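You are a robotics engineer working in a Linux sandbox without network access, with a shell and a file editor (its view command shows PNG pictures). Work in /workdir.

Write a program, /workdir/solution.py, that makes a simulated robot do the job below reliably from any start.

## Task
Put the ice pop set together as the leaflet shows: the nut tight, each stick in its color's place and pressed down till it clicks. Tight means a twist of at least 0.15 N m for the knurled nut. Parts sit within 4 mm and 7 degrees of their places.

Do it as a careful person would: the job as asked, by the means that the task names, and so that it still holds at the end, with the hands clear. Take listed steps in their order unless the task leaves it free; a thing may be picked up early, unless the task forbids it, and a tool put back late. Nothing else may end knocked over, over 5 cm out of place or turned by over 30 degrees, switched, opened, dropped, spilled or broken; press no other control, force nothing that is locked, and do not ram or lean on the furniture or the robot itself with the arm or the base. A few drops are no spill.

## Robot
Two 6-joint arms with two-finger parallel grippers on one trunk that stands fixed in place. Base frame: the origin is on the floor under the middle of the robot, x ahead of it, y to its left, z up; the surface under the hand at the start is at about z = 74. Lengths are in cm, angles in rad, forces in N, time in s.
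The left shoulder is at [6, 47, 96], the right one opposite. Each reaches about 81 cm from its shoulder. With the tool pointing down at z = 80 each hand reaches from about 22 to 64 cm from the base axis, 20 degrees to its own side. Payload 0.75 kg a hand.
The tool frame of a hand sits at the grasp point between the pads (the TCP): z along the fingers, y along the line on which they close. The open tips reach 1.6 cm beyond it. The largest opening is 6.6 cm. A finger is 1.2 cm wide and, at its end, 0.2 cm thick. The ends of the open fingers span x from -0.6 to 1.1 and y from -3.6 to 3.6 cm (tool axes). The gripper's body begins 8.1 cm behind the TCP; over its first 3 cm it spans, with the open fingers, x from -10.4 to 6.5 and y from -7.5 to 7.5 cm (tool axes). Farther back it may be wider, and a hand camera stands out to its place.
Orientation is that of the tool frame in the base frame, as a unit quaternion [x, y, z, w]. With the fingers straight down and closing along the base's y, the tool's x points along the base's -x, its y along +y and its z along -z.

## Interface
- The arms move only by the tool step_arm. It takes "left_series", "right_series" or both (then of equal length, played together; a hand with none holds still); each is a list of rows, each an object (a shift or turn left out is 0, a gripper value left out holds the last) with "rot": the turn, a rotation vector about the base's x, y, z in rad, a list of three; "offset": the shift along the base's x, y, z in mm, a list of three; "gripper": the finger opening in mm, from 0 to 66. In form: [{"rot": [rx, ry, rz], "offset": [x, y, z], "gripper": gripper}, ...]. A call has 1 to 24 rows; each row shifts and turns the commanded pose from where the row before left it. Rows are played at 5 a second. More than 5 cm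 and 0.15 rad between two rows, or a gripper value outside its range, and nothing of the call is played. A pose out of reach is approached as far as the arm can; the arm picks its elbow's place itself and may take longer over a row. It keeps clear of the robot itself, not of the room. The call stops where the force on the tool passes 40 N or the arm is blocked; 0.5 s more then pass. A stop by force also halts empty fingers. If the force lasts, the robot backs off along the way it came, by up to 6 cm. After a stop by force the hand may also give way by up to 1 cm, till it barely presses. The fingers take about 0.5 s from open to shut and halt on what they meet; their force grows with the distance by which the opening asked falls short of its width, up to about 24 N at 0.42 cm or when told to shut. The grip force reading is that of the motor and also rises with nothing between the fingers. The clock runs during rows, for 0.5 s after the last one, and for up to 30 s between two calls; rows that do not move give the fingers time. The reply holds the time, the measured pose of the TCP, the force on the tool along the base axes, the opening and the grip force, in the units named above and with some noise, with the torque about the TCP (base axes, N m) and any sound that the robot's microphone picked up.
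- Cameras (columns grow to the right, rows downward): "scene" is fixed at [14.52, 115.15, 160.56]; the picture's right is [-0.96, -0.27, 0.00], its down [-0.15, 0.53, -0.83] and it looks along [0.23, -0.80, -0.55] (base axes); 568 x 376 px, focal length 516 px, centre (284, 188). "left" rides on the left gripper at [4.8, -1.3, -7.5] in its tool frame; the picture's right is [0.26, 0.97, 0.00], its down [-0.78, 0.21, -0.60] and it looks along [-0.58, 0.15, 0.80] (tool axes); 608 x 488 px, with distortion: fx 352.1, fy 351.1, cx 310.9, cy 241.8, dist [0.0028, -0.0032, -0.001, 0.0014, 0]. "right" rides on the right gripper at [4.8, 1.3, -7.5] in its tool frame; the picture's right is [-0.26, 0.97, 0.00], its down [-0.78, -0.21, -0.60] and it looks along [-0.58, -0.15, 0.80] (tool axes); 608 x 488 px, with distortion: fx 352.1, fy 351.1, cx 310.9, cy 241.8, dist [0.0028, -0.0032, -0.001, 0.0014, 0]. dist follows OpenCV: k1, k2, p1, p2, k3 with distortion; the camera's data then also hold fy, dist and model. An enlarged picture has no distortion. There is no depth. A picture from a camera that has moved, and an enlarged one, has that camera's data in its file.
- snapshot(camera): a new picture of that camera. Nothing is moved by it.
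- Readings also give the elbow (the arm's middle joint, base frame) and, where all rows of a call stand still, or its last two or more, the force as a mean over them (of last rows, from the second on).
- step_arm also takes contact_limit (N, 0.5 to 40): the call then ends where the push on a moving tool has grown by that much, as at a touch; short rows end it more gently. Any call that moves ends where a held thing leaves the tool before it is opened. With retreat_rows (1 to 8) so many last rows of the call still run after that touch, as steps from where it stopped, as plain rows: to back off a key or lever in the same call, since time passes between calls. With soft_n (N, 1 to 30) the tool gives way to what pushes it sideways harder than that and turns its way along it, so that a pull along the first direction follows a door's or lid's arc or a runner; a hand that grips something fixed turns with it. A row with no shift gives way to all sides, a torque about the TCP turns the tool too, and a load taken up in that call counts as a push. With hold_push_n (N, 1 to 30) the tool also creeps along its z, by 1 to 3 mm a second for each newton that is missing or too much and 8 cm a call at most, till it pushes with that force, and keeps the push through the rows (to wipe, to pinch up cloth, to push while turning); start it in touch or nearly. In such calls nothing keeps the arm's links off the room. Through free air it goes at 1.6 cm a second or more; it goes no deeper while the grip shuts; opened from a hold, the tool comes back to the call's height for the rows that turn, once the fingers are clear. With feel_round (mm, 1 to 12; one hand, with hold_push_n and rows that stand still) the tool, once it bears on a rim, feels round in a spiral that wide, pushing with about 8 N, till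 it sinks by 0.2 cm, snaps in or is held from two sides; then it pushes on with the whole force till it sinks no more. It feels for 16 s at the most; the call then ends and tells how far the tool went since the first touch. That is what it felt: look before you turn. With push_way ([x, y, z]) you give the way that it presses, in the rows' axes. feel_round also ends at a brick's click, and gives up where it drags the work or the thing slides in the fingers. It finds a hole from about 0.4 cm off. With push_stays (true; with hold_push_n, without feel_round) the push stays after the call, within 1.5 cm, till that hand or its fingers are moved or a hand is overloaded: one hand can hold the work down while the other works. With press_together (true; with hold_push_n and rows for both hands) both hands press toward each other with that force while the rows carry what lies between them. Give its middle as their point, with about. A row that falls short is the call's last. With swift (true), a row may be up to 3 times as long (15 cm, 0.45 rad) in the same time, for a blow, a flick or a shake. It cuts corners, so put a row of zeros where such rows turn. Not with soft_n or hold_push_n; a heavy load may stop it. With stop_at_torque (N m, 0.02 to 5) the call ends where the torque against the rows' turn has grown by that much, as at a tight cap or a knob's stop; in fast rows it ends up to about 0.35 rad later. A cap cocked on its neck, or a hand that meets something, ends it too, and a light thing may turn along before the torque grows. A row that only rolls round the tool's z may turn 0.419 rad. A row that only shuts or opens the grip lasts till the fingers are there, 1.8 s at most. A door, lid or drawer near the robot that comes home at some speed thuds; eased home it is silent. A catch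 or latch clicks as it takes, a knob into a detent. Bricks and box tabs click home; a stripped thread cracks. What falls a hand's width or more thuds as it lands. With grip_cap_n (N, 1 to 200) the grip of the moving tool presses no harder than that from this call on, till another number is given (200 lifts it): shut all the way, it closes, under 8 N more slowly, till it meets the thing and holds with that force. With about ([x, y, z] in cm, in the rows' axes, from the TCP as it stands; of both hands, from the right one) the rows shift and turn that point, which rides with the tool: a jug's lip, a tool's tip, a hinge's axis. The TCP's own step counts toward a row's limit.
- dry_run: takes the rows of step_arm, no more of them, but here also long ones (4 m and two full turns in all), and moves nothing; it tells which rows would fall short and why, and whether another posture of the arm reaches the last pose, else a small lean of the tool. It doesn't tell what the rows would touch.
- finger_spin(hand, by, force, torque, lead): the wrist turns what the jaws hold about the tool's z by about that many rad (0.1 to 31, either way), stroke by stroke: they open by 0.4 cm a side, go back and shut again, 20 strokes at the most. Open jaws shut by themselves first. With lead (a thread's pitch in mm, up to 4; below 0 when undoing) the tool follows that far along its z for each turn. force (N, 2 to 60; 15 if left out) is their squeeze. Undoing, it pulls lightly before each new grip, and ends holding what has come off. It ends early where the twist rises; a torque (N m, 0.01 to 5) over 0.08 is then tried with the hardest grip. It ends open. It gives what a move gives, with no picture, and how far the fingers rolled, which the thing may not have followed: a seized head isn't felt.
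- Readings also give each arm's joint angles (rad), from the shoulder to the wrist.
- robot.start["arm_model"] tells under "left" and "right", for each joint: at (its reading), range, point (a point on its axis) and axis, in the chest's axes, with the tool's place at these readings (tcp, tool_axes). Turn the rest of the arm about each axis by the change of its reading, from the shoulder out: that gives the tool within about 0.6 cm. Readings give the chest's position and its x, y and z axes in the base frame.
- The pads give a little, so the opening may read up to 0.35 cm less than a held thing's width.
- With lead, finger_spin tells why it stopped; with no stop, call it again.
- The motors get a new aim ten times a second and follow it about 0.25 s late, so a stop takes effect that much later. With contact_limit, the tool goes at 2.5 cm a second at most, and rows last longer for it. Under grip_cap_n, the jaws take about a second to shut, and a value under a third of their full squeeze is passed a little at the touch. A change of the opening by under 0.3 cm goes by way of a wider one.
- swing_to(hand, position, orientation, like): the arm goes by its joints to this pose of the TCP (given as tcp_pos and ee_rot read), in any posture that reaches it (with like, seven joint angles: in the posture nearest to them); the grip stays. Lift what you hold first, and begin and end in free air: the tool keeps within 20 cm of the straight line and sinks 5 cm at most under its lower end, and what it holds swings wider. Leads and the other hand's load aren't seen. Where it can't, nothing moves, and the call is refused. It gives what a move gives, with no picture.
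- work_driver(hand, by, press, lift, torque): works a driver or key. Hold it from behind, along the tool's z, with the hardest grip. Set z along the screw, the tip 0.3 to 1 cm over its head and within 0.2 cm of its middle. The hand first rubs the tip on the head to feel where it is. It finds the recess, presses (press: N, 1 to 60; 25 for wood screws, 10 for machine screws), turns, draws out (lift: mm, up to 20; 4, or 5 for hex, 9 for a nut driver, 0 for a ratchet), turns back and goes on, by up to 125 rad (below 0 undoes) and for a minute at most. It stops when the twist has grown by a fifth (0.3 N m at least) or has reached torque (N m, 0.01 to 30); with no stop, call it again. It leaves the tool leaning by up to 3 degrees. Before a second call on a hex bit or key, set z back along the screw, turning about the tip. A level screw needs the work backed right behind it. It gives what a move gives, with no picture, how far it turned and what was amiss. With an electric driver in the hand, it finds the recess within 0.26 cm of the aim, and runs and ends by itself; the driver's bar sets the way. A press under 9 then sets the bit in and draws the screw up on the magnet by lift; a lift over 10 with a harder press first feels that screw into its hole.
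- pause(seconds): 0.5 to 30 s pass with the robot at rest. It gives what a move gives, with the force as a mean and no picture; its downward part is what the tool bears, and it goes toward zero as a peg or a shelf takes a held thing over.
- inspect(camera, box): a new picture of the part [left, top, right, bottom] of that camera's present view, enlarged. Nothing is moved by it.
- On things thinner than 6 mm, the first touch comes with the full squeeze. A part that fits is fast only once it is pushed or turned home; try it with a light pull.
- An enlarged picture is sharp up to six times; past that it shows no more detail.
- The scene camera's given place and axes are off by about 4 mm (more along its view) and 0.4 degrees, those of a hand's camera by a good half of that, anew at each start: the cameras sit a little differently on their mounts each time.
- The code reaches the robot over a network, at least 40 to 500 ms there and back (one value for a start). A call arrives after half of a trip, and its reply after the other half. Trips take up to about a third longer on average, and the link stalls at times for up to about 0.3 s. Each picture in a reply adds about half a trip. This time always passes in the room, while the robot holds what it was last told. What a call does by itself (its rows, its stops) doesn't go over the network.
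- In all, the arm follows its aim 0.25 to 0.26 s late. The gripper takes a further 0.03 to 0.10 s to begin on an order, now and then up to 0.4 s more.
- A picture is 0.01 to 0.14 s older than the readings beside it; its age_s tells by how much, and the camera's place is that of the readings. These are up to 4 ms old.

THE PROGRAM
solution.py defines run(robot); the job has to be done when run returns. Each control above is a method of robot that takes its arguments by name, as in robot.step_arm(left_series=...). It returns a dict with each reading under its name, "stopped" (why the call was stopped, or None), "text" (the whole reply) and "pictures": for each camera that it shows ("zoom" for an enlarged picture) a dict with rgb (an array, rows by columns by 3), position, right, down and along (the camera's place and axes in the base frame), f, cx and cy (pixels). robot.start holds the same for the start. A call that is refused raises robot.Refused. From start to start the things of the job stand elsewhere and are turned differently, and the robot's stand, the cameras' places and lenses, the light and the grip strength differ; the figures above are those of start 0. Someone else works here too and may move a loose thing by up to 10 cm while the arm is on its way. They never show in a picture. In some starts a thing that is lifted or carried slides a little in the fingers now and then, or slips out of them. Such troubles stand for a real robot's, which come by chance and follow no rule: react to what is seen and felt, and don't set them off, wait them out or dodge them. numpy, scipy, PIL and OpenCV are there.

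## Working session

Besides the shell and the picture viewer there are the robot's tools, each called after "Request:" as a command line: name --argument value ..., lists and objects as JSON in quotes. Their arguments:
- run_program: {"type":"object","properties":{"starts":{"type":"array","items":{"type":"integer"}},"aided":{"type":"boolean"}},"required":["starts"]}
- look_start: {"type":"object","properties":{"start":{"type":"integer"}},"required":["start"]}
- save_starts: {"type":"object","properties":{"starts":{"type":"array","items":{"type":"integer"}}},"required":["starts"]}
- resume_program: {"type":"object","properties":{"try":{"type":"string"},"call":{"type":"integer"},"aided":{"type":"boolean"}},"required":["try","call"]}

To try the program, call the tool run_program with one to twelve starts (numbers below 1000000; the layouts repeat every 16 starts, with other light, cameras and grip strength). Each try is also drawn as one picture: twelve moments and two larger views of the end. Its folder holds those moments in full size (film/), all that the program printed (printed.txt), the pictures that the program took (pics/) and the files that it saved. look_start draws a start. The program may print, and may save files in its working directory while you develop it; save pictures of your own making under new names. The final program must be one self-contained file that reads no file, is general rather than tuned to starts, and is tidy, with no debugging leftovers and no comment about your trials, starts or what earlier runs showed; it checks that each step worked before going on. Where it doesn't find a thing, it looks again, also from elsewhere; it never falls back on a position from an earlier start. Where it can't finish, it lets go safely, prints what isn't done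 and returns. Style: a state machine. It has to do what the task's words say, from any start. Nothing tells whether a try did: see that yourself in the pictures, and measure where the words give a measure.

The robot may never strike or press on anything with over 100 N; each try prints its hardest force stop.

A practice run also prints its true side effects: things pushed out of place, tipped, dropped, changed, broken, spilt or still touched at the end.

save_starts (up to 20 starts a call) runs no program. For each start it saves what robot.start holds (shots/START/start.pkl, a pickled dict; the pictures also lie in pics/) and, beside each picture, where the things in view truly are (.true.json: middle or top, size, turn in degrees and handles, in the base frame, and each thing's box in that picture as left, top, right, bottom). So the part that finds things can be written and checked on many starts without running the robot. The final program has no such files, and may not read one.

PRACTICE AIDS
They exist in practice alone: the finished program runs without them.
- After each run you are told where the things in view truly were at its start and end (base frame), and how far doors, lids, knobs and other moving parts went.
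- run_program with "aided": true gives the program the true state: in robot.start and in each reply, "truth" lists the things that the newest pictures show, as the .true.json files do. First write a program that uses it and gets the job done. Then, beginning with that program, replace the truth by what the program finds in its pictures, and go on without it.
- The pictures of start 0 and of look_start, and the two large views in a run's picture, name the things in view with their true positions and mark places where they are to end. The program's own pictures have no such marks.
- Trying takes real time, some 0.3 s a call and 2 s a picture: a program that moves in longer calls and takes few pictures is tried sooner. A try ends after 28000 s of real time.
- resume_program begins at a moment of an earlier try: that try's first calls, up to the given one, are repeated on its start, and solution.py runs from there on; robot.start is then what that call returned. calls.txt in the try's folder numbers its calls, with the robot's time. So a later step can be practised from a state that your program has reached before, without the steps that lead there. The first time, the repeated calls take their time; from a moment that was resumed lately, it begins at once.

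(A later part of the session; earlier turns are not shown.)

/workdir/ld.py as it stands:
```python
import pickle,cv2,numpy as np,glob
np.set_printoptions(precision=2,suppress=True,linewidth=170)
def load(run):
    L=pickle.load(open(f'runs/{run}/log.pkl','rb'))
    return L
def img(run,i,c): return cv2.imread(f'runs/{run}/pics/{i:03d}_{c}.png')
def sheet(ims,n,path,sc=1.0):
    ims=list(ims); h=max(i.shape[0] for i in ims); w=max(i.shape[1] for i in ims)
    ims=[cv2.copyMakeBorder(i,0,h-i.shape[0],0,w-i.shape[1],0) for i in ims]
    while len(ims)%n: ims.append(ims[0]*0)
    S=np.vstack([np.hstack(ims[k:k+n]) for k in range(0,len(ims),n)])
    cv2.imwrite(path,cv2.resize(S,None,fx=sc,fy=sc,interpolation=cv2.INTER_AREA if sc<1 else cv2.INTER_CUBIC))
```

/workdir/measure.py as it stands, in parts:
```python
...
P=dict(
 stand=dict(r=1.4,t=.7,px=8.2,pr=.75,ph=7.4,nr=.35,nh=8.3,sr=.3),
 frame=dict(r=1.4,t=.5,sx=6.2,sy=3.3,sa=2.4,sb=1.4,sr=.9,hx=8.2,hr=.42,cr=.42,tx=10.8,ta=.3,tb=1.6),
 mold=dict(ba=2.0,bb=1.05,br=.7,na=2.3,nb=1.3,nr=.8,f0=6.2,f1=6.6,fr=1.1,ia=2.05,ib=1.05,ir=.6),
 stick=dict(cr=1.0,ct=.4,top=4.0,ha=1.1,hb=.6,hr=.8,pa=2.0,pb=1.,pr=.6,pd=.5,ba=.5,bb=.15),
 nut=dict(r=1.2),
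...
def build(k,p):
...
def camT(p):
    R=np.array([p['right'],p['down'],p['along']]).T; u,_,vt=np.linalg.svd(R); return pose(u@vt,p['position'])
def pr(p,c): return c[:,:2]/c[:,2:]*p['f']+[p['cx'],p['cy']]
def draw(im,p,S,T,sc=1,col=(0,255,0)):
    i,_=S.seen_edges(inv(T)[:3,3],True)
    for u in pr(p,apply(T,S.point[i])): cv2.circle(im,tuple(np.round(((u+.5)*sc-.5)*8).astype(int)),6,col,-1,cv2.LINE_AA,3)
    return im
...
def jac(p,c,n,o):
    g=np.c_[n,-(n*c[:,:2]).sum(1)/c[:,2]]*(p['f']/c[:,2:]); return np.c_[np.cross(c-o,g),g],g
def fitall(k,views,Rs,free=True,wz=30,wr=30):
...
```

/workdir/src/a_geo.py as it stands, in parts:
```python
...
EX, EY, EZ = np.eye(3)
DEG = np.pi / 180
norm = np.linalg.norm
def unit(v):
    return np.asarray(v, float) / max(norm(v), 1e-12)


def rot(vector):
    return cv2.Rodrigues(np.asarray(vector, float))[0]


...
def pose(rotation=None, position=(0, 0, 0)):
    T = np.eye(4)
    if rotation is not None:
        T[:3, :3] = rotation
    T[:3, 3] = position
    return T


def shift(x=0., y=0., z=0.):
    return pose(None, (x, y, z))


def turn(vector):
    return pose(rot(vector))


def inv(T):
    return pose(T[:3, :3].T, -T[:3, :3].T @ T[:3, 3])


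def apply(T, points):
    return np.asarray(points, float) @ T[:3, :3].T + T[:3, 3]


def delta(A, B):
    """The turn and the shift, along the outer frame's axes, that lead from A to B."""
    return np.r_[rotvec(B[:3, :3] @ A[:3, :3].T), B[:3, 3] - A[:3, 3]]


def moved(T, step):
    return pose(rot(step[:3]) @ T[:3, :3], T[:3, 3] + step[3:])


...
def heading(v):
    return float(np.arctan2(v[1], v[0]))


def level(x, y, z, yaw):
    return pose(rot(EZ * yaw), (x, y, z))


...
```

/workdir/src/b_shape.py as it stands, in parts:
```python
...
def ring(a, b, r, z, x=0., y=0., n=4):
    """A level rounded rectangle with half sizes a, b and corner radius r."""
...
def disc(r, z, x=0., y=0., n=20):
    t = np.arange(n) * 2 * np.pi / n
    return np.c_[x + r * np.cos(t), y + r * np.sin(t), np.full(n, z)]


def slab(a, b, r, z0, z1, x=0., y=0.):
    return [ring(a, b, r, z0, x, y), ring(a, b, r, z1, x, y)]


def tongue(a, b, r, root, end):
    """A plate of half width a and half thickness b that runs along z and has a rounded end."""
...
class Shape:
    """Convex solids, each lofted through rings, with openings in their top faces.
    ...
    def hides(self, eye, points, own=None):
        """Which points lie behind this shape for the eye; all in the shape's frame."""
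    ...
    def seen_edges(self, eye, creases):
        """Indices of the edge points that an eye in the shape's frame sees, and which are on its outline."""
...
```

View /workdir/v/a.png

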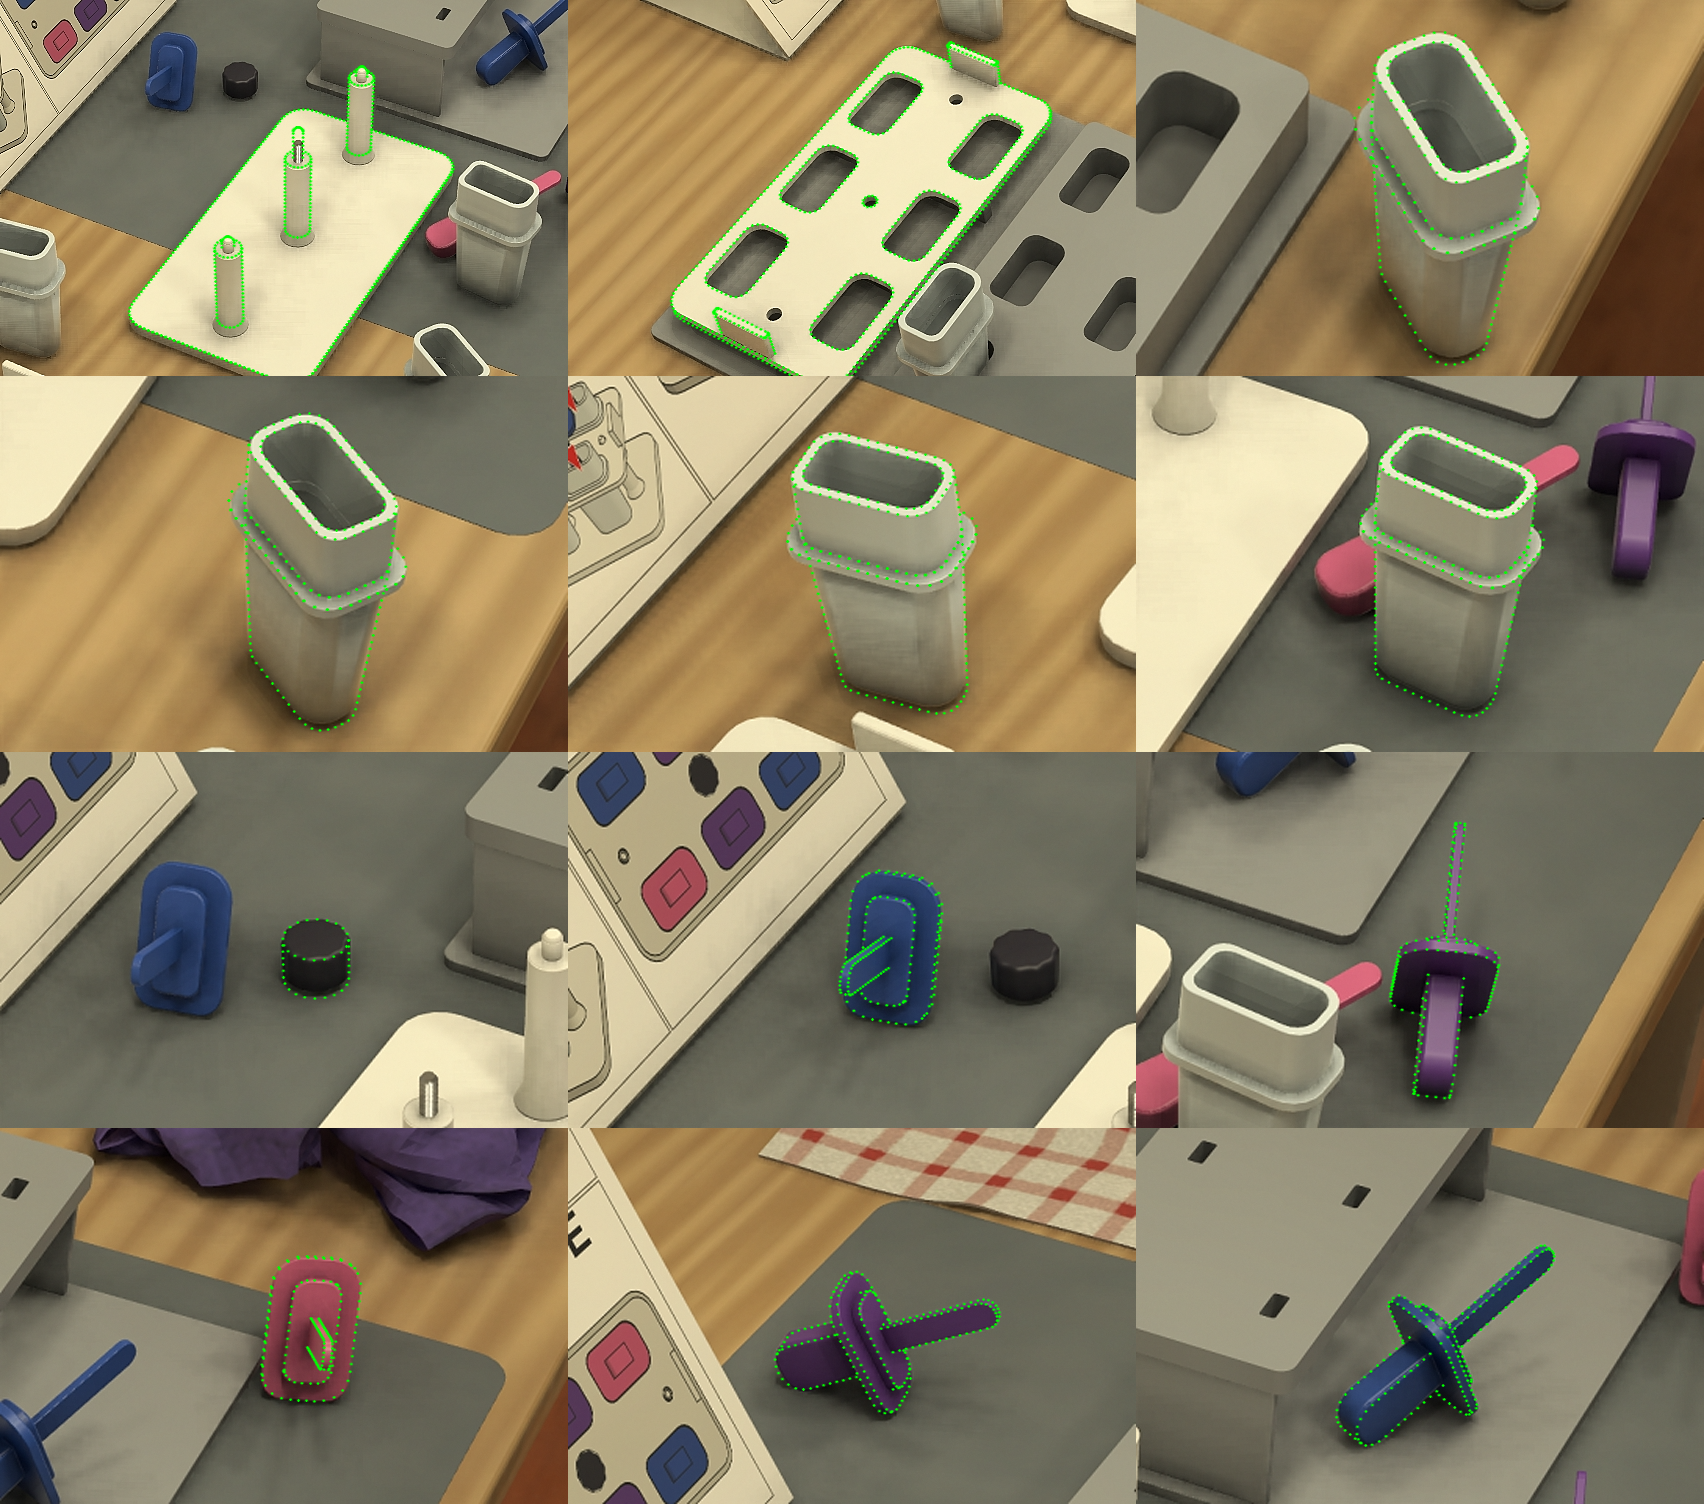

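```bash
cd /workdir; cat > m2.py <<'E'
from measure import *
import json
L=load('005_start9'); ims=[]
P['stand'].update(r=1.6,t=.8,px=8.8,pr=.8,ph=7.15,nh=8.0)
P['frame'].update(r=1.4,sx=6.6,sy=3.6,sr=.8,hx=8.8,tx=10.85,ta=.25,tb=1.7)
P['mold'].update(ba=1.94,bb=.9,na=2.25,nb=1.25,nr=.7,f0=6.1,f1=6.45,fr=1.,ia=2,ib=1,ir=.55)
def old(n):
    p=json.load(open(f'runs/003_start14/pics/{n}_zoom.json')); p['rgb']=cv2.imread(f'runs/003_start14/pics/{n}_zoom.png')[:,:,::-1]; return p
for k,vs in(('stand',[(L[3][2]['pictures']['zoom'],L[3][2]['thing'],[.7,.1,0]),(old('003'),dict(centre=[57.6,.5,78.3],yaw=-90),None)]),
            ('frame',[(L[4][2]['pictures']['zoom'],L[4][2]['thing'],[.7,.1,0]),(old('002'),dict(centre=[61.4,29,77.25],yaw=-90),None)]),
            ('mold',[(L[i][2]['pictures']['zoom'],L[i][2]['thing'],[.55,.24,0]) for i in(6,7,9,10)])):
    V=[]
    for p,t,off in vs:
        p['im']=cv2.GaussianBlur(p['rgb'].astype(np.float32),(0,0),.7); S,h=build(k,P[k]); T=inv(camT(p))@level(*t['centre'],t['yaw']*DEG)@shift(z=-h)
        G=norm(np.dstack([cv2.Sobel(p['im'],5,1,0),cv2.Sobel(p['im'],5,0,1)]),axis=2)**.5
        i,_=S.seen_edges(inv(T)[:3,3],True); u=pr(p,apply(T,S.point[i]))
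        sc={(a,b):ndimage.map_coordinates(G,(u+[a,b]).T[::-1],order=1).sum() for a in range(-40,41) for b in range(-40,41)}; a,b=max(sc,key=sc.get)
        T[:2,3]+=np.array([a,b])*T[2,3]/p['f']; print(np.array([a,b])*T[2,3]/p['f'])
        V.append(dict(p=p,T=T,T0=T.copy()))
    fitall(k,V,[4,4,3,3,3,3,3,2,2,2,2,2,2],wr=300,wz=5)
    v=V[1]; ims.append(draw(cv2.resize(v['p']['rgb'][:,:,::-1],None,fx=2,fy=2,interpolation=cv2.INTER_CUBIC),v['p'],build(k,P[k])[0],v['T'],2))
    if k=='frame':
        C=level(61.4,29,76,-90*DEG)@inv(v['T']); p=v['p']
        def back(u,v,z):
            d=C[:3,:3]@[((u-852)/1.5-p['cx'])/p['f'],(v/1.5-p['cy'])/p['f'],1]; return C[:3,3]+d*(z-C[2,3])/d[2]-[54.6,29,74]
        for u in((1353,164),(1457,199),(1288,271),(1395,310),(1215,389),(1326,431),(1345,96),(1534,158),(1350,517),(1130,428)): print(back(*u,77))
        for u in((868,375),(1557,175)): print(back(*u,74.5))
sheet([ims[0][100:,100:760],ims[1][:652,:660],ims[2][:700,300:800]],3,'v/a.png')
E
python3 m2.py
```

```text
[0.76 0.19]
[-0.5  0. ]
stand {'r': 1.58, 't': 0.7, 'px': 8.82, 'pr': 0.8, 'ph': 6.87, 'nr': 0.36, 'nh': 7.88, 'sr': 0.29} [0.16 0.15]
[0.74 0.11]
[-0.55  0.08]
frame {'r': 1.18, 't': 0.52, 'sx': 6.6, 'sy': 3.6, 'sa': 2.4, 'sb': 1.4, 'sr': 0.79, 'hx': 8.8, 'hr': 0.42, 'cr': 0.42, 'tx': 10.96, 'ta': 0.22, 'tb': 1.69} [0.14 0.16]
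[-4.   -7.13  3.  ]
[-10.04  -7.17   3.  ]
[-4.05  0.06  3.  ]
[-10.07   0.07   3.  ]
[-4.04  7.31  3.  ]
[-10.03   7.28   3.  ]
[ -1.49 -11.04   3.  ]
[-12.68 -11.1    3.  ]
[-13.1   10.74   3.  ]
[-1.37 10.64  3.  ]
[13.43 12.05  0.5 ]
[-13.47 -12.19   0.5 ]
[0.56 0.32]
[0.67 0.38]
[0.92 0.28]
[0.73 0.44]
mold {'ba': 1.96, 'bb': 0.86, 'br': 0.74, 'na': 2.28, 'nb': 1.28, 'nr': 0.81, 'f0': 6.09, 'f1': 6.4, 'fr': 1.05, 'ia': 1.99, 'ib': 1.0, 'ir': 0.59} [0.65 0.34 0.24 0.28]
```

View /workdir/v/a.png

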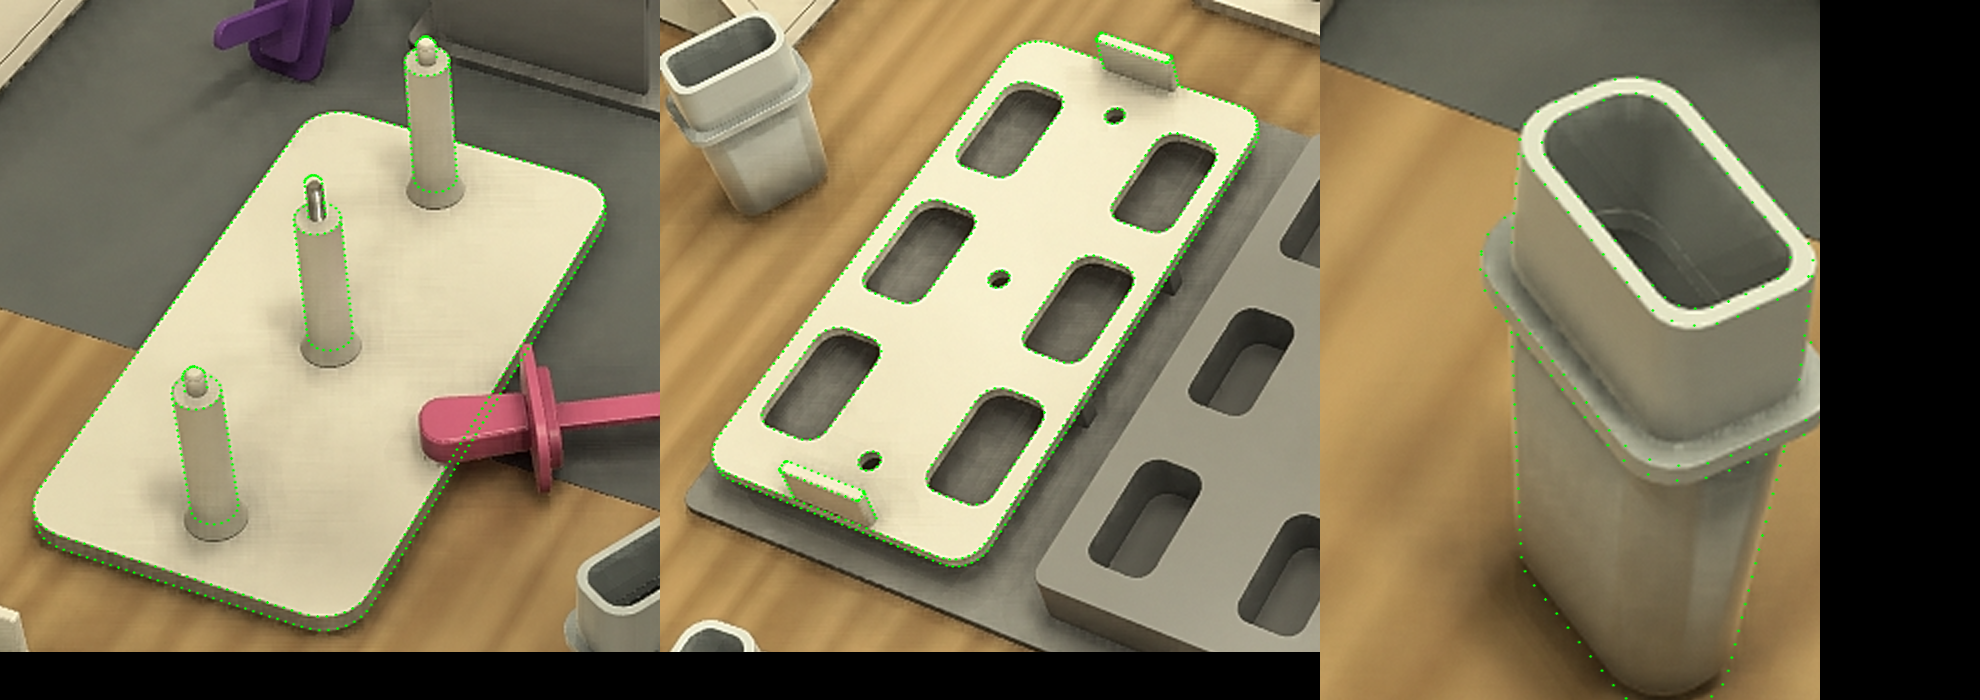

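```bash
cd /workdir; cat > m3.py <<'E'
from measure import *
L=load('005_start9')
e=L[17][2]; p=e['pictures']['zoom']; C=camT(p)@shift(-.85,-.35,0)
def back(p,u,v,z):
    d=C[:3,:3]@[(u-p['cx'])/p['f'],(v-p['cy'])/p['f'],1]; return C[:3,3]+d*(z-C[2,3])/d[2]-[48.6,-32,74]
for u in((1202,1152),(1356,1196),(1274,1305),(1270,1370),(1136,1326),(1461,1128),(1300,1358)): print(back(p,u[0]-1136,u[1]-1128,80.5))
for u in((1428,1200),(1440,1150),(1660,1228)): print('b',back(p,u[0]-1136,u[1]-1128,74.5))
p=L[3][2]['pictures']['zoom']
for u in((443,14),(322,5),(448,45)): print(back(p,*u,80.5))
for u in((322,70),(440,112),(307,77),(540,157)): print('b',back(p,*u,74.5))
p=L[11][2]['pictures']['zoom']
for u in((466,808),(568,843),(553,778)): print(back(p,u[0],u[1]-752,80.5))
for u in((474,935),(525,955)): print('b',back(p,u[0],u[1]-752,74.5))
for z in(79.7,79.5,79): print(z,back(p,568,868-752,z))
E
python3 m3.py
```

```text
[6.28 0.27 6.5 ]
[0.35 0.28 6.5 ]
[0.41 7.42 6.5 ]
[-0.89 10.77  6.5 ]
[ 4.1 10.6  6.5]
[-1.42 -5.31  6.5 ]
[-1.53  9.72  6.5 ]
b [ 0.66 -8.96  0.5 ]
b [  1.47 -12.26   0.5 ]
b [ -7.8  -11.23   0.5 ]
[0.39 7.45 6.5 ]
[ 7.97 10.18  6.5 ]
[-1.22 10.37  6.5 ]
b [8.19 9.48 0.5 ]
b [-0.91  9.96  0.5 ]
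b [ 8.78 10.64  0.5 ]
b [-8.63 11.24  0.5 ]
[ 8.28 10.29  6.5 ]
[ 4.34 10.5   6.5 ]
[6.36 7.39 6.5 ]
b [8.25 9.48 0.5 ]
b [6.15 9.68 0.5 ]
79.7 [ 4.18 10.78  5.7 ]
79.5 [ 4.29 10.53  5.5 ]
79 [4.55 9.93 5.  ]
```

```bash
cd /workdir; cat > src/c_parts.py <<'E'
POST_X, POST_TOP, PIN_TOP, STUD_TOP = 8.8, 7., 8., 8.7
FRAME_THICK, FLANGE_Z, MOLD_TOP, NUT_TOP = .5, 6.1, 8.8, 1.7
HANDLE_END, BLADE_END = 4.2, -5.4
SLOTS = [(x, y) for y in (3.6, -3.6) for x in (-6.6, 0., 6.6)]

STAND = Shape([slab(11.5, 6.2, 1.6, 0, .8)]
              + [[disc(1.05, .8, x), disc(.8, 1.4, x)] for x in (-POST_X, 0, POST_X)]
              + [[disc(.8, 1.2, x), disc(.8, POST_TOP, x)] for x in (-POST_X, 0, POST_X)]
              + [[disc(r, z, x, n=12) for r, z in ((.35, POST_TOP), (.35, 7.75), (.16, PIN_TOP))]
                 for x in (-POST_X, POST_X)]
              + [[disc(r, z, n=12) for r, z in ((.3, POST_TOP), (.3, 8.55), (.18, STUD_TOP))]], spacing=.4)
FRAME = Shape([slab(11.2, 5.8, 1.2, 0, FRAME_THICK)]
              + [slab(.22, 1.7, .1, FRAME_THICK, 2.5, x) for x in (-10.97, 10.97)],
              [(0, ring(2.4, 1.4, .8, FRAME_THICK, x, y), True) for x, y in SLOTS]
              + [(0, disc(.42, FRAME_THICK, x, n=12), True) for x in (-POST_X, 0, POST_X)], spacing=.4)
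MOLD = Shape([[ring(1.75, .7, .55, 0), ring(1.96, .9, .72, .3), ring(2.27, 1.27, .8, FLANGE_Z)],
              slab(2.65, 1.65, 1.05, FLANGE_Z, 6.4), slab(2.26, 1.26, .8, 6.4, MOLD_TOP)],
             [(2, ring(2., 1., .58, MOLD_TOP), False)])
STICK = Shape([slab(2.6, 1.6, 1., 0, .35), tongue(.97, .58, .83, .35, HANDLE_END),
               slab(1.9, .9, .55, -.5, 0), tongue(.53, .15, .48, -.5, BLADE_END)], spacing=.25)
NUT = Shape([[disc(1.17, 0), disc(1.17, NUT_TOP)]], spacing=.2)
MOLD_BOARD = Shape([slab(12.2, 13.5, 1., 0, .5), slab(11.1, 5.9, 1., .5, 3., 0, -7.1)],
                   [(1, ring(2.3, 1.25, .75, 3., x, y), False) for x in (-7.2, 0, 7.2) for y in (-4.05, -10.05)],
                   spacing=.6)
STICK_BOARD = Shape([slab(11., 9., 1., 0, .5), slab(10.5, 5., .8, 5.5, 6.5, 0, 3.4)]
                    + [slab(.3, 4.8, .2, .5, 5.5, x, 3.4) for x in (-9.6, 9.6)],
                    [(1, ring(.65, .25, .05, 6.5, x, y, 1), False) for x in (-7.2, 0, 7.2) for y in (.4, 6.4)],
                    spacing=.6)


E
cat > m4.py <<'E'
from measure import *
import sys,json
exec(open('src/c_parts.py').read())
SH={'ice pop stand':(STAND,4.35),'slotted frame':(FRAME,1.2),'ice pop mold':(MOLD,4.4),'mold drying board':(MOLD_BOARD,1.5),'stick drying board':(STICK_BOARD,3.2)}
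run=sys.argv[1]; L=load(run); W={}
for n,k,e in L:
    for t in e['truth']:
        if t['name'] in SH: S,h=SH[t['name']]; W[tuple(t['centre'])]=(S,level(*t['centre'],t['yaw']*DEG)@shift(z=-h))
        if 'pop stick' in t['name'] and t['tilt']==115: W[tuple(t['centre'])]=(STICK,pose(rot(EZ*t['yaw']*DEG)@rot(EY*t['tilt']*DEG),t['centre'])@shift(z=.6))
fs=sorted(glob.glob(f'runs/{run}/pics/*.png'))[3:]; out=[]; ims=[]
snaps=[(i,k['camera'],e) for i,(n,k,e) in enumerate(L) if n=='snapshot']
for f,(i,c,e) in zip(fs,snaps):
    assert c in f
    if c=='scene' or i>180: continue
    p=dict(e['pictures'][c]); rgb=cv2.imread(f)[:,:,::-1]
    K=np.array([[p['f'],0,p['cx']],[0,p['fy'],p['cy']],[0,0,1]]); K2=K.copy(); K2[1,1]=p['f']
    rgb=cv2.undistort(rgb,K,p['dist'],None,K2); p['im']=cv2.GaussianBlur(rgb.astype(np.float32),(0,0),.7)
    dark=cv2.dilate(cv2.morphologyEx((p['im'].max(2)<48).astype(np.uint8),cv2.MORPH_OPEN,np.ones((15,15))),np.ones((13,13)))
    C0=camT(p); X=[];D=[]
    for S,T in W.values():
        j,_=S.seen_edges(apply(inv(T),C0[:3,3]),True); x=apply(T,S.point[j]); d=S.tangent[j]@T[:3,:3].T
        for S2,T2 in W.values():
            if T2 is not T:
                h=S2.hides(apply(inv(T2),C0[:3,3]),apply(inv(T2),x)); x=x[~h]; d=d[~h]
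        X.append(x); D.append(d)
    X=np.vstack(X); D=np.vstack(D); ok=apply(inv(C0),X)[:,2]>4; X=X[ok]; D=D[ok]
    def geo(C):
        cc=apply(inv(C),X); u=pr(p,cc); d=pr(p,cc+.01*D@C[:3,:3])-u; d/=norm(d,axis=1)[:,None]; n=d[:,::-1]*[1,-1]
        ok=(u>4).all(1)&(u<[603,483]).all(1); ok[ok]&=dark[u[ok,1].astype(int),u[ok,0].astype(int)]==0
        return cc[ok],u[ok],n[ok]
    def refine(C,Rs):
        for R in Rs:
            cc,u,n=geo(C)
            if len(u)<100: return C,0,0
            s=np.arange(-R-2,R+3); g=(u[:,None]+s[None,:,None]*n[:,None]).astype(np.float32)
            v=cv2.remap(p['im'],g[...,0],g[...,1],cv2.INTER_LINEAR,borderMode=cv2.BORDER_REPLICATE); G=norm(v[:,2:]-v[:,:-2],axis=2)
            m=G[:,1:-1]; pk=(m>=G[:,2:])&(m>G[:,:-2]); sc=np.where(pk,np.sqrt(m)*np.exp(-.5*(s[2:-2]/(R*.7))**2),0); j=sc.argmax(1); a=np.arange(len(j))
            o=s[2:-2][j]+.5*(G[a,j]-G[a,j+2])/(G[a,j]-2*G[a,j+1]+G[a,j+2]-1e-6); ok=(m[a,j]>10)&pk[a,j]
            J,_=jac(p,cc[ok],n[ok],np.zeros(3)); o=o[ok]; w=1/(1+(o/(R*.3))**2)
            x=np.linalg.solve(J.T@(J*w[:,None])+np.diag([1,1,1,30,30,30])*R*R,J.T@(w*o)); C=C@inv(moved(np.eye(4),x))
        return C,(abs(o)<1).sum()/len(u),len(u)
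    best=max((refine(C0@shift(z=9)@turn([a*DEG,b*DEG,0])@shift(z=-9),[16,12,10,8,6,4,3]) for a in(-4,0,4) for b in(-4,0,4)),key=lambda r:r[1])
    C,q,n=refine(best[0],[6,5,4,3,3,3,2,2,2,2])
    out.append((i,c,C0,C,q,n,e))
    if i<93: print(i,c,C0[:3,3],'dp',C[:3,3]-C0[:3,3],'dr',delta(C0,C)[:3]/DEG,'%.2f %d'%(q,n)) if i<40 else 0
    if len(ims)<6:
        im=rgb[:,:,::-1].copy()
        for u in geo(C)[1]: im[int(u[1]+.5),int(u[0]+.5)]=(0,255,0)
        ims.append(im)
pickle.dump(out,open(f'v/cams_{run}.pkl','wb')); sheet(ims,3,'v/a.png')
E
python3 m4.py 004_start14 >/dev/null & python3 m4.py 004_start0; wait
```

```text
4 left [48.63 42.17 96.  ] dp [-0.05 -0.1  -0.03] dr [1.04 0.12 0.41] 0.68 2128
5 right [ 43.04 -31.1  102.87] dp [-0.05  0.39 -0.39] dr [ 0.43  0.33 -2.77] 0.72 2850
7 left [ 54.58  43.77 106.17] dp [-0.14 -0.25  0.09] dr [ 1.31 -0.34  0.99] 0.78 1626
8 right [ 38.49 -29.27  98.76] dp [-0.35 -0.85 -0.29] dr [ 2.41 -1.21 -0.26] 0.33 740
10 left [ 49.15  26.81 107.98] dp [-0.14 -0.15 -0.09] dr [ 1.04 -0.83  0.76] 0.75 896
11 right [ 48.09 -34.89 100.17] dp [-0.46  1.11 -0.08] dr [-2.63 -1.21 -3.02] 0.37 838
13 left [ 35.54  21.55 107.75] dp [-0.11 -0.26 -0.1 ] dr [ 0.75 -1.02  0.56] 0.69 1600
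14 right [ 47.63 -36.94 102.48] dp [-0.58  0.98  0.5 ] dr [-2.45 -1.54 -2.77] 0.34 1413
16 left [ 26.4   27.74 104.68] dp [-0.   -0.19 -0.03] dr [ 0.2  -0.98  0.2 ] 0.70 1899
17 right [ 40.29 -41.67 103.13] dp [ 0.07  0.12 -0.51] dr [ 0.38 -0.43 -2.61] 0.77 810
19 left [40.15 36.95 97.88] dp [-0.14 -0.1  -0.09] dr [ 0.73 -0.49  0.37] 0.69 989
20 right [ 28.13 -21.56 101.48] dp [ 0.16  0.04 -0.5 ] dr [ 1.55 -0.68 -2.27] 0.81 889
22 left [ 32.92  23.69 101.17] dp [ 0.01 -0.14 -0.08] dr [ 0.73 -0.24  0.39] 0.68 1114
23 right [ 50.15 -25.54 107.91] dp [-0.06 -0.21 -0.43] dr [ 1.   -1.23 -1.98] 0.76 588
25 left [ 35.57  22.76 105.47] dp [-0.07 -0.18 -0.1 ] dr [ 0.62 -0.79  0.51] 0.73 1414
26 right [ 42.43 -16.24  96.99] dp [-0.37 -0.02 -0.1 ] dr [ 0.22 -2.95 -1.2 ] 0.26 1176
28 left [ 27.1   20.85 106.19] dp [ 0.02 -0.09 -0.01] dr [ 0.17 -0.97  0.43] 0.75 1693
29 right [ 39.72 -16.82  99.68] dp [ 0.08  0.11 -0.43] dr [ 1.16 -0.54 -2.31] 0.70 515
31 left [ 27.43  31.33 102.96] dp [-0.02 -0.09 -0.03] dr [ 0.12 -0.85  0.2 ] 0.68 2329
32 right [ 49.   -25.4  109.93] dp [0.84 0.28 0.19] dr [-0.24  2.12 -2.71] 0.37 955
34 left [ 36.55  31.13 108.38] dp [-0.04 -0.02 -0.02] dr [ 0.42 -0.78  0.55] 0.73 1274
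35 right [ 53.24 -30.83 100.18] dp [-0.11 -0.1  -0.45] dr [ 0.04 -1.15 -2.22] 0.76 338
37 left [ 47.62  26.8  100.7 ] dp [-0.05 -0.31  0.  ] dr [ 1.29 -0.41  0.68] 0.62 896
38 right [ 52.84 -33.69 104.37] dp [-0.3   0.24 -0.55] dr [ 0.22 -1.98 -1.5 ] 0.26 721
```

```bash
cd /workdir; cat > m5.py <<'E'
from measure import *
from scipy.spatial.transform import Rotation as Rot
def chain(m,q):
    T=shift(z=96); ax=[];pt=[]
    for j in(0,1,3,4,5,6):
        a=unit(m['axis'][j]); p=np.array(m['point'][j]); ax.append(T[:3,:3]@a); pt.append(apply(T,p))
        R=rot(a*(q[j]-m['at'][j])); T=T@pose(R,p-R@p)
    return np.array(ax),np.array(pt),T@pose(np.array(m['tool_axes']).T,m['tcp'])
for run in('004_start0','004_start14'):
  D=pickle.load(open(f'v/cams_{run}.pkl','rb'))
  for h in('left','right'):
    d=[x for x in D if x[1]==h and x[4]>.58 and x[5]>500 and x[0]<98]
    for mode in('x','xo','xg','xog','xogb'):
        A=[];B=[]
        for i,c,C0,C,q,n,e in d:
            ax,pt,T=chain(e['arm_model'][h],e[h+'_joint angles']); o=T[:3,3]
            tw=lambda a,p:np.r_[a,np.cross(a,o-p)]
            cols=[tw(T[:3,k],o-9*T[:3,2])*DEG for k in range(3)]+[np.r_[0,0,0,T[:3,k]] for k in range(3)]
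            if 'o' in mode: cols+=[tw(ax[j],pt[j])*DEG for j in range(5)]
            ms=[(pt[1]+pt[2])/2,(pt[2]+pt[4])/2,o-12*T[:3,2]]; 
            tau=[sum(ax[j]@np.cross(p-pt[j],-EZ) for p in ms[k:])/30 for j,k in((1,0),(2,1),(3,2),(4,2))]
            if 'g' in mode: cols+=[tw(ax[j],pt[j])*tau[j-1]*DEG for j in(1,2,3,4)]
            if 'b' in mode:
                F=np.r_[np.array(e[h+'_moment'])*100,e[h+'_ft_force']]
                cols+=[tw(ax[j],pt[j])*np.sign(tw(ax[j],pt[j])@F)*DEG for j in(0,3,4,5)]+[tw(ax[j],pt[j])*np.tanh(tau[j-1]*30)*DEG for j in(3,4)]
            A.append(np.array(cols).T); B.append(delta(T,C@inv(C0)@T))
        w=np.array([1/DEG/3]*3+[1]*3); A=np.array(A); B=np.array(B)
        Aw=(A*w[:,None]).reshape(-1,A.shape[2]); x=np.linalg.solve(Aw.T@Aw+np.eye(A.shape[2])*.01,Aw.T@(B*w).ravel())
        r=B-A@x; print(run[4:],h,len(d),mode,'rot',r[:,:3].std(0)/DEG,'pos',r[:,3:].std(0),x if mode!='xg' else '')
E
python3 m5.py
```

```text
start0 left 32 x rot [0.45 0.41 0.22] pos [0.06 0.06 0.08] [-0.6  -0.26 -0.65  0.02 -0.1  -0.02]
start0 left 32 xo rot [0.13 0.15 0.06] pos [0.06 0.05 0.04] [ 0.04  0.13 -1.17 -0.    0.01  0.03  0.43 -0.19  0.21 -0.95 -0.37]
start0 left 32 xg rot [0.38 0.44 0.24] pos [0.06 0.07 0.08] 
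start0 left 32 xog rot [0.13 0.15 0.06] pos [0.06 0.05 0.04] [ 0.04  0.13 -1.18 -0.    0.01  0.02  0.43 -0.12 -0.06 -0.95 -0.37 -0.02  0.19  0.12 -0.07]
start0 left 32 xogb rot [0.13 0.15 0.06] pos [0.06 0.05 0.04] [ 0.04  0.13 -1.18 -0.    0.01  0.03  0.43 -0.12 -0.06 -0.95 -0.37 -0.02  0.19  0.01 -0.05  0.01  0.    0.    0.01  0.01 -0.  ]
start0 right 18 x rot [0.44 0.36 0.17] pos [0.11 0.11 0.05] [-0.37 -0.65  2.5  -0.02 -0.16  0.43]
start0 right 18 xo rot [0.2  0.17 0.09] pos [0.08 0.12 0.04] [-0.   -0.05  2.49 -0.04 -0.24  0.56  0.04 -0.36  0.27  0.36 -0.7 ]
start0 right 18 xg rot [0.24 0.27 0.2 ] pos [0.09 0.12 0.05] 
start0 right 18 xog rot [0.2  0.17 0.1 ] pos [0.08 0.12 0.04] [-0.   -0.06  2.48 -0.05 -0.24  0.58  0.03 -0.37 -0.12  0.37 -0.66 -0.01  0.27  0.88 -0.06]
start0 right 18 xogb rot [0.22 0.19 0.1 ] pos [0.07 0.11 0.04] [-0.   -0.08  2.48 -0.05 -0.23  0.62  0.03 -0.41 -0.1   0.37 -0.58 -0.    0.22 -0.    0.02 -0.02  0.    0.01 -0.01  0.13 -0.02]
start14 left 32 x rot [0.63 0.4  0.15] pos [0.12 0.1  0.08] [-0.03 -0.92 -0.66  0.11 -0.1   0.18]
start14 left 32 xo rot [0.13 0.18 0.07] pos [0.08 0.13 0.07] [-0.16 -0.   -0.88  0.07  0.02  0.33  0.22 -0.6   0.61 -0.03 -1.21]
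start14 left 32 xg rot [0.35 0.23 0.2 ] pos [0.1  0.13 0.09] 
start14 left 32 xog rot [0.14 0.17 0.07] pos [0.08 0.12 0.05] [-0.18  0.03 -0.87  0.04  0.01  0.39  0.22 -1.08  0.52 -0.03 -1.2   0.13  0.09  1.16 -0.11]
start14 left 32 xogb rot [0.16 0.18 0.07] pos [0.07 0.12 0.05] [-0.18  0.04 -0.86  0.05  0.01  0.4   0.22 -1.08  0.54 -0.03 -1.2   0.13  0.06  0.37 -0.03  0.01 -0.02  0.04 -0.02  0.09 -0.03]
start14 right 13 x rot [0.57 0.92 0.62] pos [0.14 0.26 0.19] [-1.5  -0.42  1.05  0.14 -0.38  0.03]
start14 right 13 xo rot [0.36 0.31 0.09] pos [0.14 0.14 0.09] [ 0.08 -0.32  0.16 -0.07 -0.23  0.34 -0.77 -0.54  0.28  2.04  0.33]
start14 right 13 xg rot [0.54 0.91 0.62] pos [0.16 0.2  0.2 ] 
start14 right 13 xog rot [0.35 0.31 0.1 ] pos [0.14 0.14 0.09] [ 0.08 -0.3   0.16 -0.08 -0.23  0.37 -0.77 -0.62  0.19  2.06  0.36  0.02  0.05  0.81  0.16]
start14 right 13 xogb rot [0.34 0.3  0.12] pos [0.13 0.13 0.09] [ 0.07 -0.31  0.17 -0.09 -0.23  0.4  -0.78 -0.66  0.25  2.06  0.42  0.02 -0.01  0.17  0.09  0.01  0.05  0.01  0.05  0.12  0.05]
```

```bash
cd /workdir
cat > src/d_kin.py <<'E'
# ---------------------------------------------------------------- kinematics

JOINTS = [0, 1, 3, 4, 5, 6]


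def from_quaternion(q):
    q = unit(q)
    return rot(unit(q[:3]) * 2 * np.arctan2(norm(q[:3]), q[3]))


class Linkage:
    """One arm's geometry. Joint angles count as on the right arm; the left arm's readings are mirrored."""

    def __init__(self, start, side):
        model = start['arm_model'][side]
        self.signs = np.ones(6) if side == 'right' else np.array([-1., 1, 1, -1, 1, -1])
        shoulder, elbow, wrist = np.array(model['point'])[[1, 3, 5]]
        self.shoulder = shoulder + start['chest position']
        self.upper, self.fore = norm(elbow - shoulder), norm(wrist - elbow)
        self.hand = norm(model['tcp'] - wrist)
        ahead = rot(EZ * self.signs[0] * model['at'][0])[:, 0]
        self.crook = np.arctan2((elbow - shoulder) @ ahead, (elbow - shoulder)[2]) - model['at'][1]
        self.low, self.high = np.array(model['range'])[JOINTS].T

    def chain(self, q):
        """The tool's pose, the joints' axes and a point on each axis."""
        base = rot(EZ * q[0])
        elbow = self.shoulder + base @ rot(EY * (q[1] + self.crook)) @ EZ * self.upper
        fore = base @ rot(EY * (q[1] + q[2]))
        wrist = elbow + fore[:, 2] * self.fore
        rolled = fore @ rot(EZ * q[3])
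        tool = rolled @ rot(EY * q[4]) @ rot(EZ * q[5])
        axes = np.array([EZ, base[:, 1], base[:, 1], fore[:, 2], rolled[:, 1], tool[:, 2]])
        points = np.array([self.shoulder, self.shoulder, elbow, wrist, wrist, wrist])
        return pose(tool, wrist + tool[:, 2] * self.hand), axes, points

    def forward(self, q):
        return self.chain(q)[0]

    def inverse(self, T):
        """Joint angles with the elbow up and the wrist bent down; None when the pose is too far."""
        reach = T[:3, 3] - T[:3, 2] * self.hand - self.shoulder
        cosine = (reach @ reach - self.upper ** 2 - self.fore ** 2) / (2 * self.upper * self.fore)
        if abs(cosine) > 1:
            return None
        bend = np.arccos(cosine)
        lean = (np.arctan2(norm(reach[:2]), reach[2])
                - np.arctan2(self.fore * np.sin(bend), self.upper + self.fore * cosine))
        waist = heading(reach)
        W = (rot(EZ * waist) @ rot(EY * (lean + bend))).T @ T[:3, :3]
        return np.array([waist, lean - self.crook, bend + self.crook, np.arctan2(W[1, 2], W[0, 2]),
                         np.arccos(np.clip(W[2, 2], -1, 1)), np.arctan2(W[2, 1], -W[2, 0])])

    def slack(self, q):
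        """How far the posture is from a joint's end, from a stretched elbow and from a straight wrist."""
        if q is None:
            return -1.
        return min((q - self.low).min() - .08, (self.high - q).min() - .08,
                   q[2] - self.crook - .33, q[4] - .25, 2.3 - abs(q[3]))


E
cat > exp/e3.py <<'E'
import pickle
def run(robot):
    K={h:Linkage(robot.start,h) for h in('left','right')}; rng=np.random.default_rng(1); log=[]
    qc={h:np.array(robot.start[h+'_joint angles'])[JOINTS]*K[h].signs for h in K}
    def go(goal,still=1,tag='',**kw):
        n=int(max(np.abs(goal[h]-qc[h]).sum()/.12 for h in goal))+1; rows={}
        for h in goal:
            Ts=[K[h].forward(qc[h]+(goal[h]-qc[h])*i/n) for i in range(n+1)]
            rows[h]=[dict(rot=list(map(float,d[:3])),offset=list(map(float,d[3:]*10))) for d in map(delta,Ts,Ts[1:])]+[{}]*still; qc[h]=goal[h].copy()
        for i in range(0,n+still,24): r=robot.step_arm(**{h+'_series':x[i:i+24] for h,x in rows.items()},**kw)
        log.append((tag,{h:qc[h].copy() for h in qc},r)); return r
    log.append(('start',dict(qc),{k:v for k,v in robot.start.items() if k!='pictures'}))
    try:
        for i in range(36):
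            G={}
            for h,s in(('left',1),('right',-1)):
                while 1:
                    d=rng.uniform(25,66); az=-s*rng.uniform(-.3,0.5)
                    T=pose(rot(rot(EZ*rng.uniform(-3,3))@EY*rng.uniform(0,.8))@rot(EZ*(az+rng.uniform(-1,1)))@np.diag([-1.,1,-1]),[6+d*np.cos(az),s*47+d*np.sin(az),rng.uniform(92,100)])
                    q=K[h].inverse(T)
                    if K[h].slack(q)>0: G[h]=q; break
            go(G,tag='big'); go(G,0,tag='hold')
        G={h:K[h].inverse(pose(np.diag([-1.,1,-1]),[48,s*40,92])) for h,s in(('left',1),('right',-1))}; go(G,tag='big')
        for sg in [1]*10+[-1]*14+[1]*10: go({h:qc[h]+sg*.003 for h in K},0,tag='small')
    finally: pickle.dump(log,open('log.pkl','wb'))
E
cat src/a_geo.py src/d_kin.py exp/e3.py > solution.py
```

```text
(no output)
```

Request:
run_program --starts '[0,14]' --aided true

```text
start 0: the program ran to its end; ended at 354 s after 131 calls; force stops 0; side effects: none; picture: runs/006_start0/film.png
truly, at the start (base frame, cm): ice pop stand middle [52.6, 3.7, 78.3], turned -94.0 degrees; slotted frame middle [61.4, 29.0, 77.2], turned -90.0 degrees; ice pop mold middle [37.9, 22.9, 78.4], turned 29.0 degrees; ice pop mold middle [38.5, 36.4, 78.4], turned -153.0 degrees; ice pop mold middle [40.3, 11.2, 78.4], turned -59.0 degrees; ice pop mold middle [45.8, 46.5, 78.4], turned -64.0 degrees; ice pop mold middle [40.8, -1.7, 78.4], turned 83.0 degrees; ice pop mold middle [58.5, 45.0, 78.4], turned -137.0 degrees; knurled nut middle [38.4, -17.9, 74.8], turned 76.0 degrees; blue pop stick middle [70.7, -29.2, 76.8], turned -60.0 degrees; purple pop stick middle [69.0, -7.6, 76.2], turned 130.0 degrees; pink pop stick middle [35.5, -24.1, 75.8], turned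 -159.0 degrees; pink pop stick middle [38.5, -13.4, 76.8], turned -122.0 degrees; purple pop stick middle [37.5, -36.4, 76.8], turned -90.0 degrees; blue pop stick middle [65.6, -37.7, 76.8], turned -129.0 degrees; stick drying board middle [52.7, -29.1, 77.2], turned -88.0 degrees
truly, at the end (base frame, cm): ice pop stand middle [52.6, 3.7, 78.3], turned -94.0 degrees; slotted frame middle [61.4, 29.0, 77.2], turned -90.0 degrees; ice pop mold middle [37.9, 22.9, 78.4], turned 29.0 degrees; ice pop mold middle [38.5, 36.4, 78.4], turned -153.0 degrees; ice pop mold middle [40.3, 11.2, 78.4], turned -59.0 degrees; ice pop mold middle [45.8, 46.5, 78.4], turned -64.0 degrees; ice pop mold middle [40.8, -1.7, 78.4], turned 83.0 degrees; ice pop mold middle [58.5, 45.0, 78.4], turned -137.0 degrees; blue pop stick middle [70.7, -29.2, 76.8], turned -60.0 degrees; pink pop stick middle [35.5, -24.1, 75.8], turned -159.0 degrees; pink pop stick middle [38.5, -13.4, 76.8], turned -122.0 degrees; blue pop stick middle [65.6, -37.7, 76.8], turned -129.0 degrees; stick drying board middle [52.7, -29.1, 77.2], turned -88.0 degrees; mold drying board middle [54.6, 29.0, 75.5], turned -90.0 degrees; purple t-shirt middle [48.9, -55.7, 77.1], its own corners (two of the hem, then the upper outer ends) [[43.3, -63.6, 74.2], [41.1, -46.2, 74.5], [48.0, -49.1, 74.1], [48.9, -57.9, 74.1]], the middle of its top edge [50.6, -48.3, 74.6], 19% lying open; stand pillar middle [66.6, 50.2, 78.9], turned -90.0 degrees

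start 14: the program ran to its end; ended at 325 s after 131 calls; force stops 0; side effects: none; picture: runs/006_start14/film.png
truly, at the start (base frame, cm): ice pop stand middle [57.6, 0.5, 78.3], turned -90.0 degrees; slotted frame middle [61.4, 29.0, 77.2], turned -90.0 degrees; ice pop mold middle [37.9, 36.6, 78.4], turned -1.0 degrees; ice pop mold middle [42.7, 46.0, 78.4], turned 145.0 degrees; ice pop mold middle [36.8, 25.9, 78.4], turned 87.0 degrees; ice pop mold middle [58.4, 49.6, 78.4], turned -87.0 degrees; ice pop mold middle [40.7, 11.8, 78.4], turned 61.0 degrees; ice pop mold middle [73.5, 27.2, 78.4], turned -120.0 degrees; knurled nut middle [74.3, -26.5, 74.8], turned 157.0 degrees; blue pop stick middle [39.7, -20.2, 76.8], turned 81.0 degrees; purple pop stick middle [66.3, -13.3, 76.8], turned -95.0 degrees; pink pop stick middle [48.5, 1.2, 75.6], turned 121.0 degrees; pink pop stick middle [50.0, -31.3, 76.3], turned 5.0 degrees; purple pop stick middle [43.3, -28.6, 75.8], turned -101.0 degrees; blue pop stick middle [42.0, -6.2, 76.8], turned 88.0 degrees; mold drying board middle [54.6, 29.0, 75.5], turned -90.0 degrees
truly, at the end (base frame, cm): ice pop stand middle [57.6, 0.5, 78.3], turned -90.0 degrees; slotted frame middle [61.4, 29.0, 77.2], turned -90.0 degrees; ice pop mold middle [37.9, 36.6, 78.4], turned -1.0 degrees; ice pop mold middle [42.7, 46.0, 78.4], turned 145.0 degrees; ice pop mold middle [36.8, 25.9, 78.4], turned 87.0 degrees; ice pop mold middle [58.4, 49.6, 78.4], turned -87.0 degrees; ice pop mold middle [40.7, 11.8, 78.4], turned 61.0 degrees; ice pop mold middle [73.5, 27.2, 78.4], turned -120.0 degrees; knurled nut middle [74.3, -26.5, 74.8], turned 157.0 degrees; blue pop stick middle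 [39.7, -20.2, 76.8], turned 81.0 degrees; purple pop stick middle [66.3, -13.3, 76.8], turned -95.0 degrees; pink pop stick middle [48.5, 1.2, 75.6], turned 121.0 degrees; pink pop stick middle [50.0, -31.3, 76.3], turned 5.0 degrees; purple pop stick middle [43.3, -28.6, 75.8], turned -101.0 degrees; blue pop stick middle [42.0, -6.2, 76.8], turned 88.0 degrees; mold drying board middle [54.6, 29.0, 75.5], turned -90.0 degrees
```

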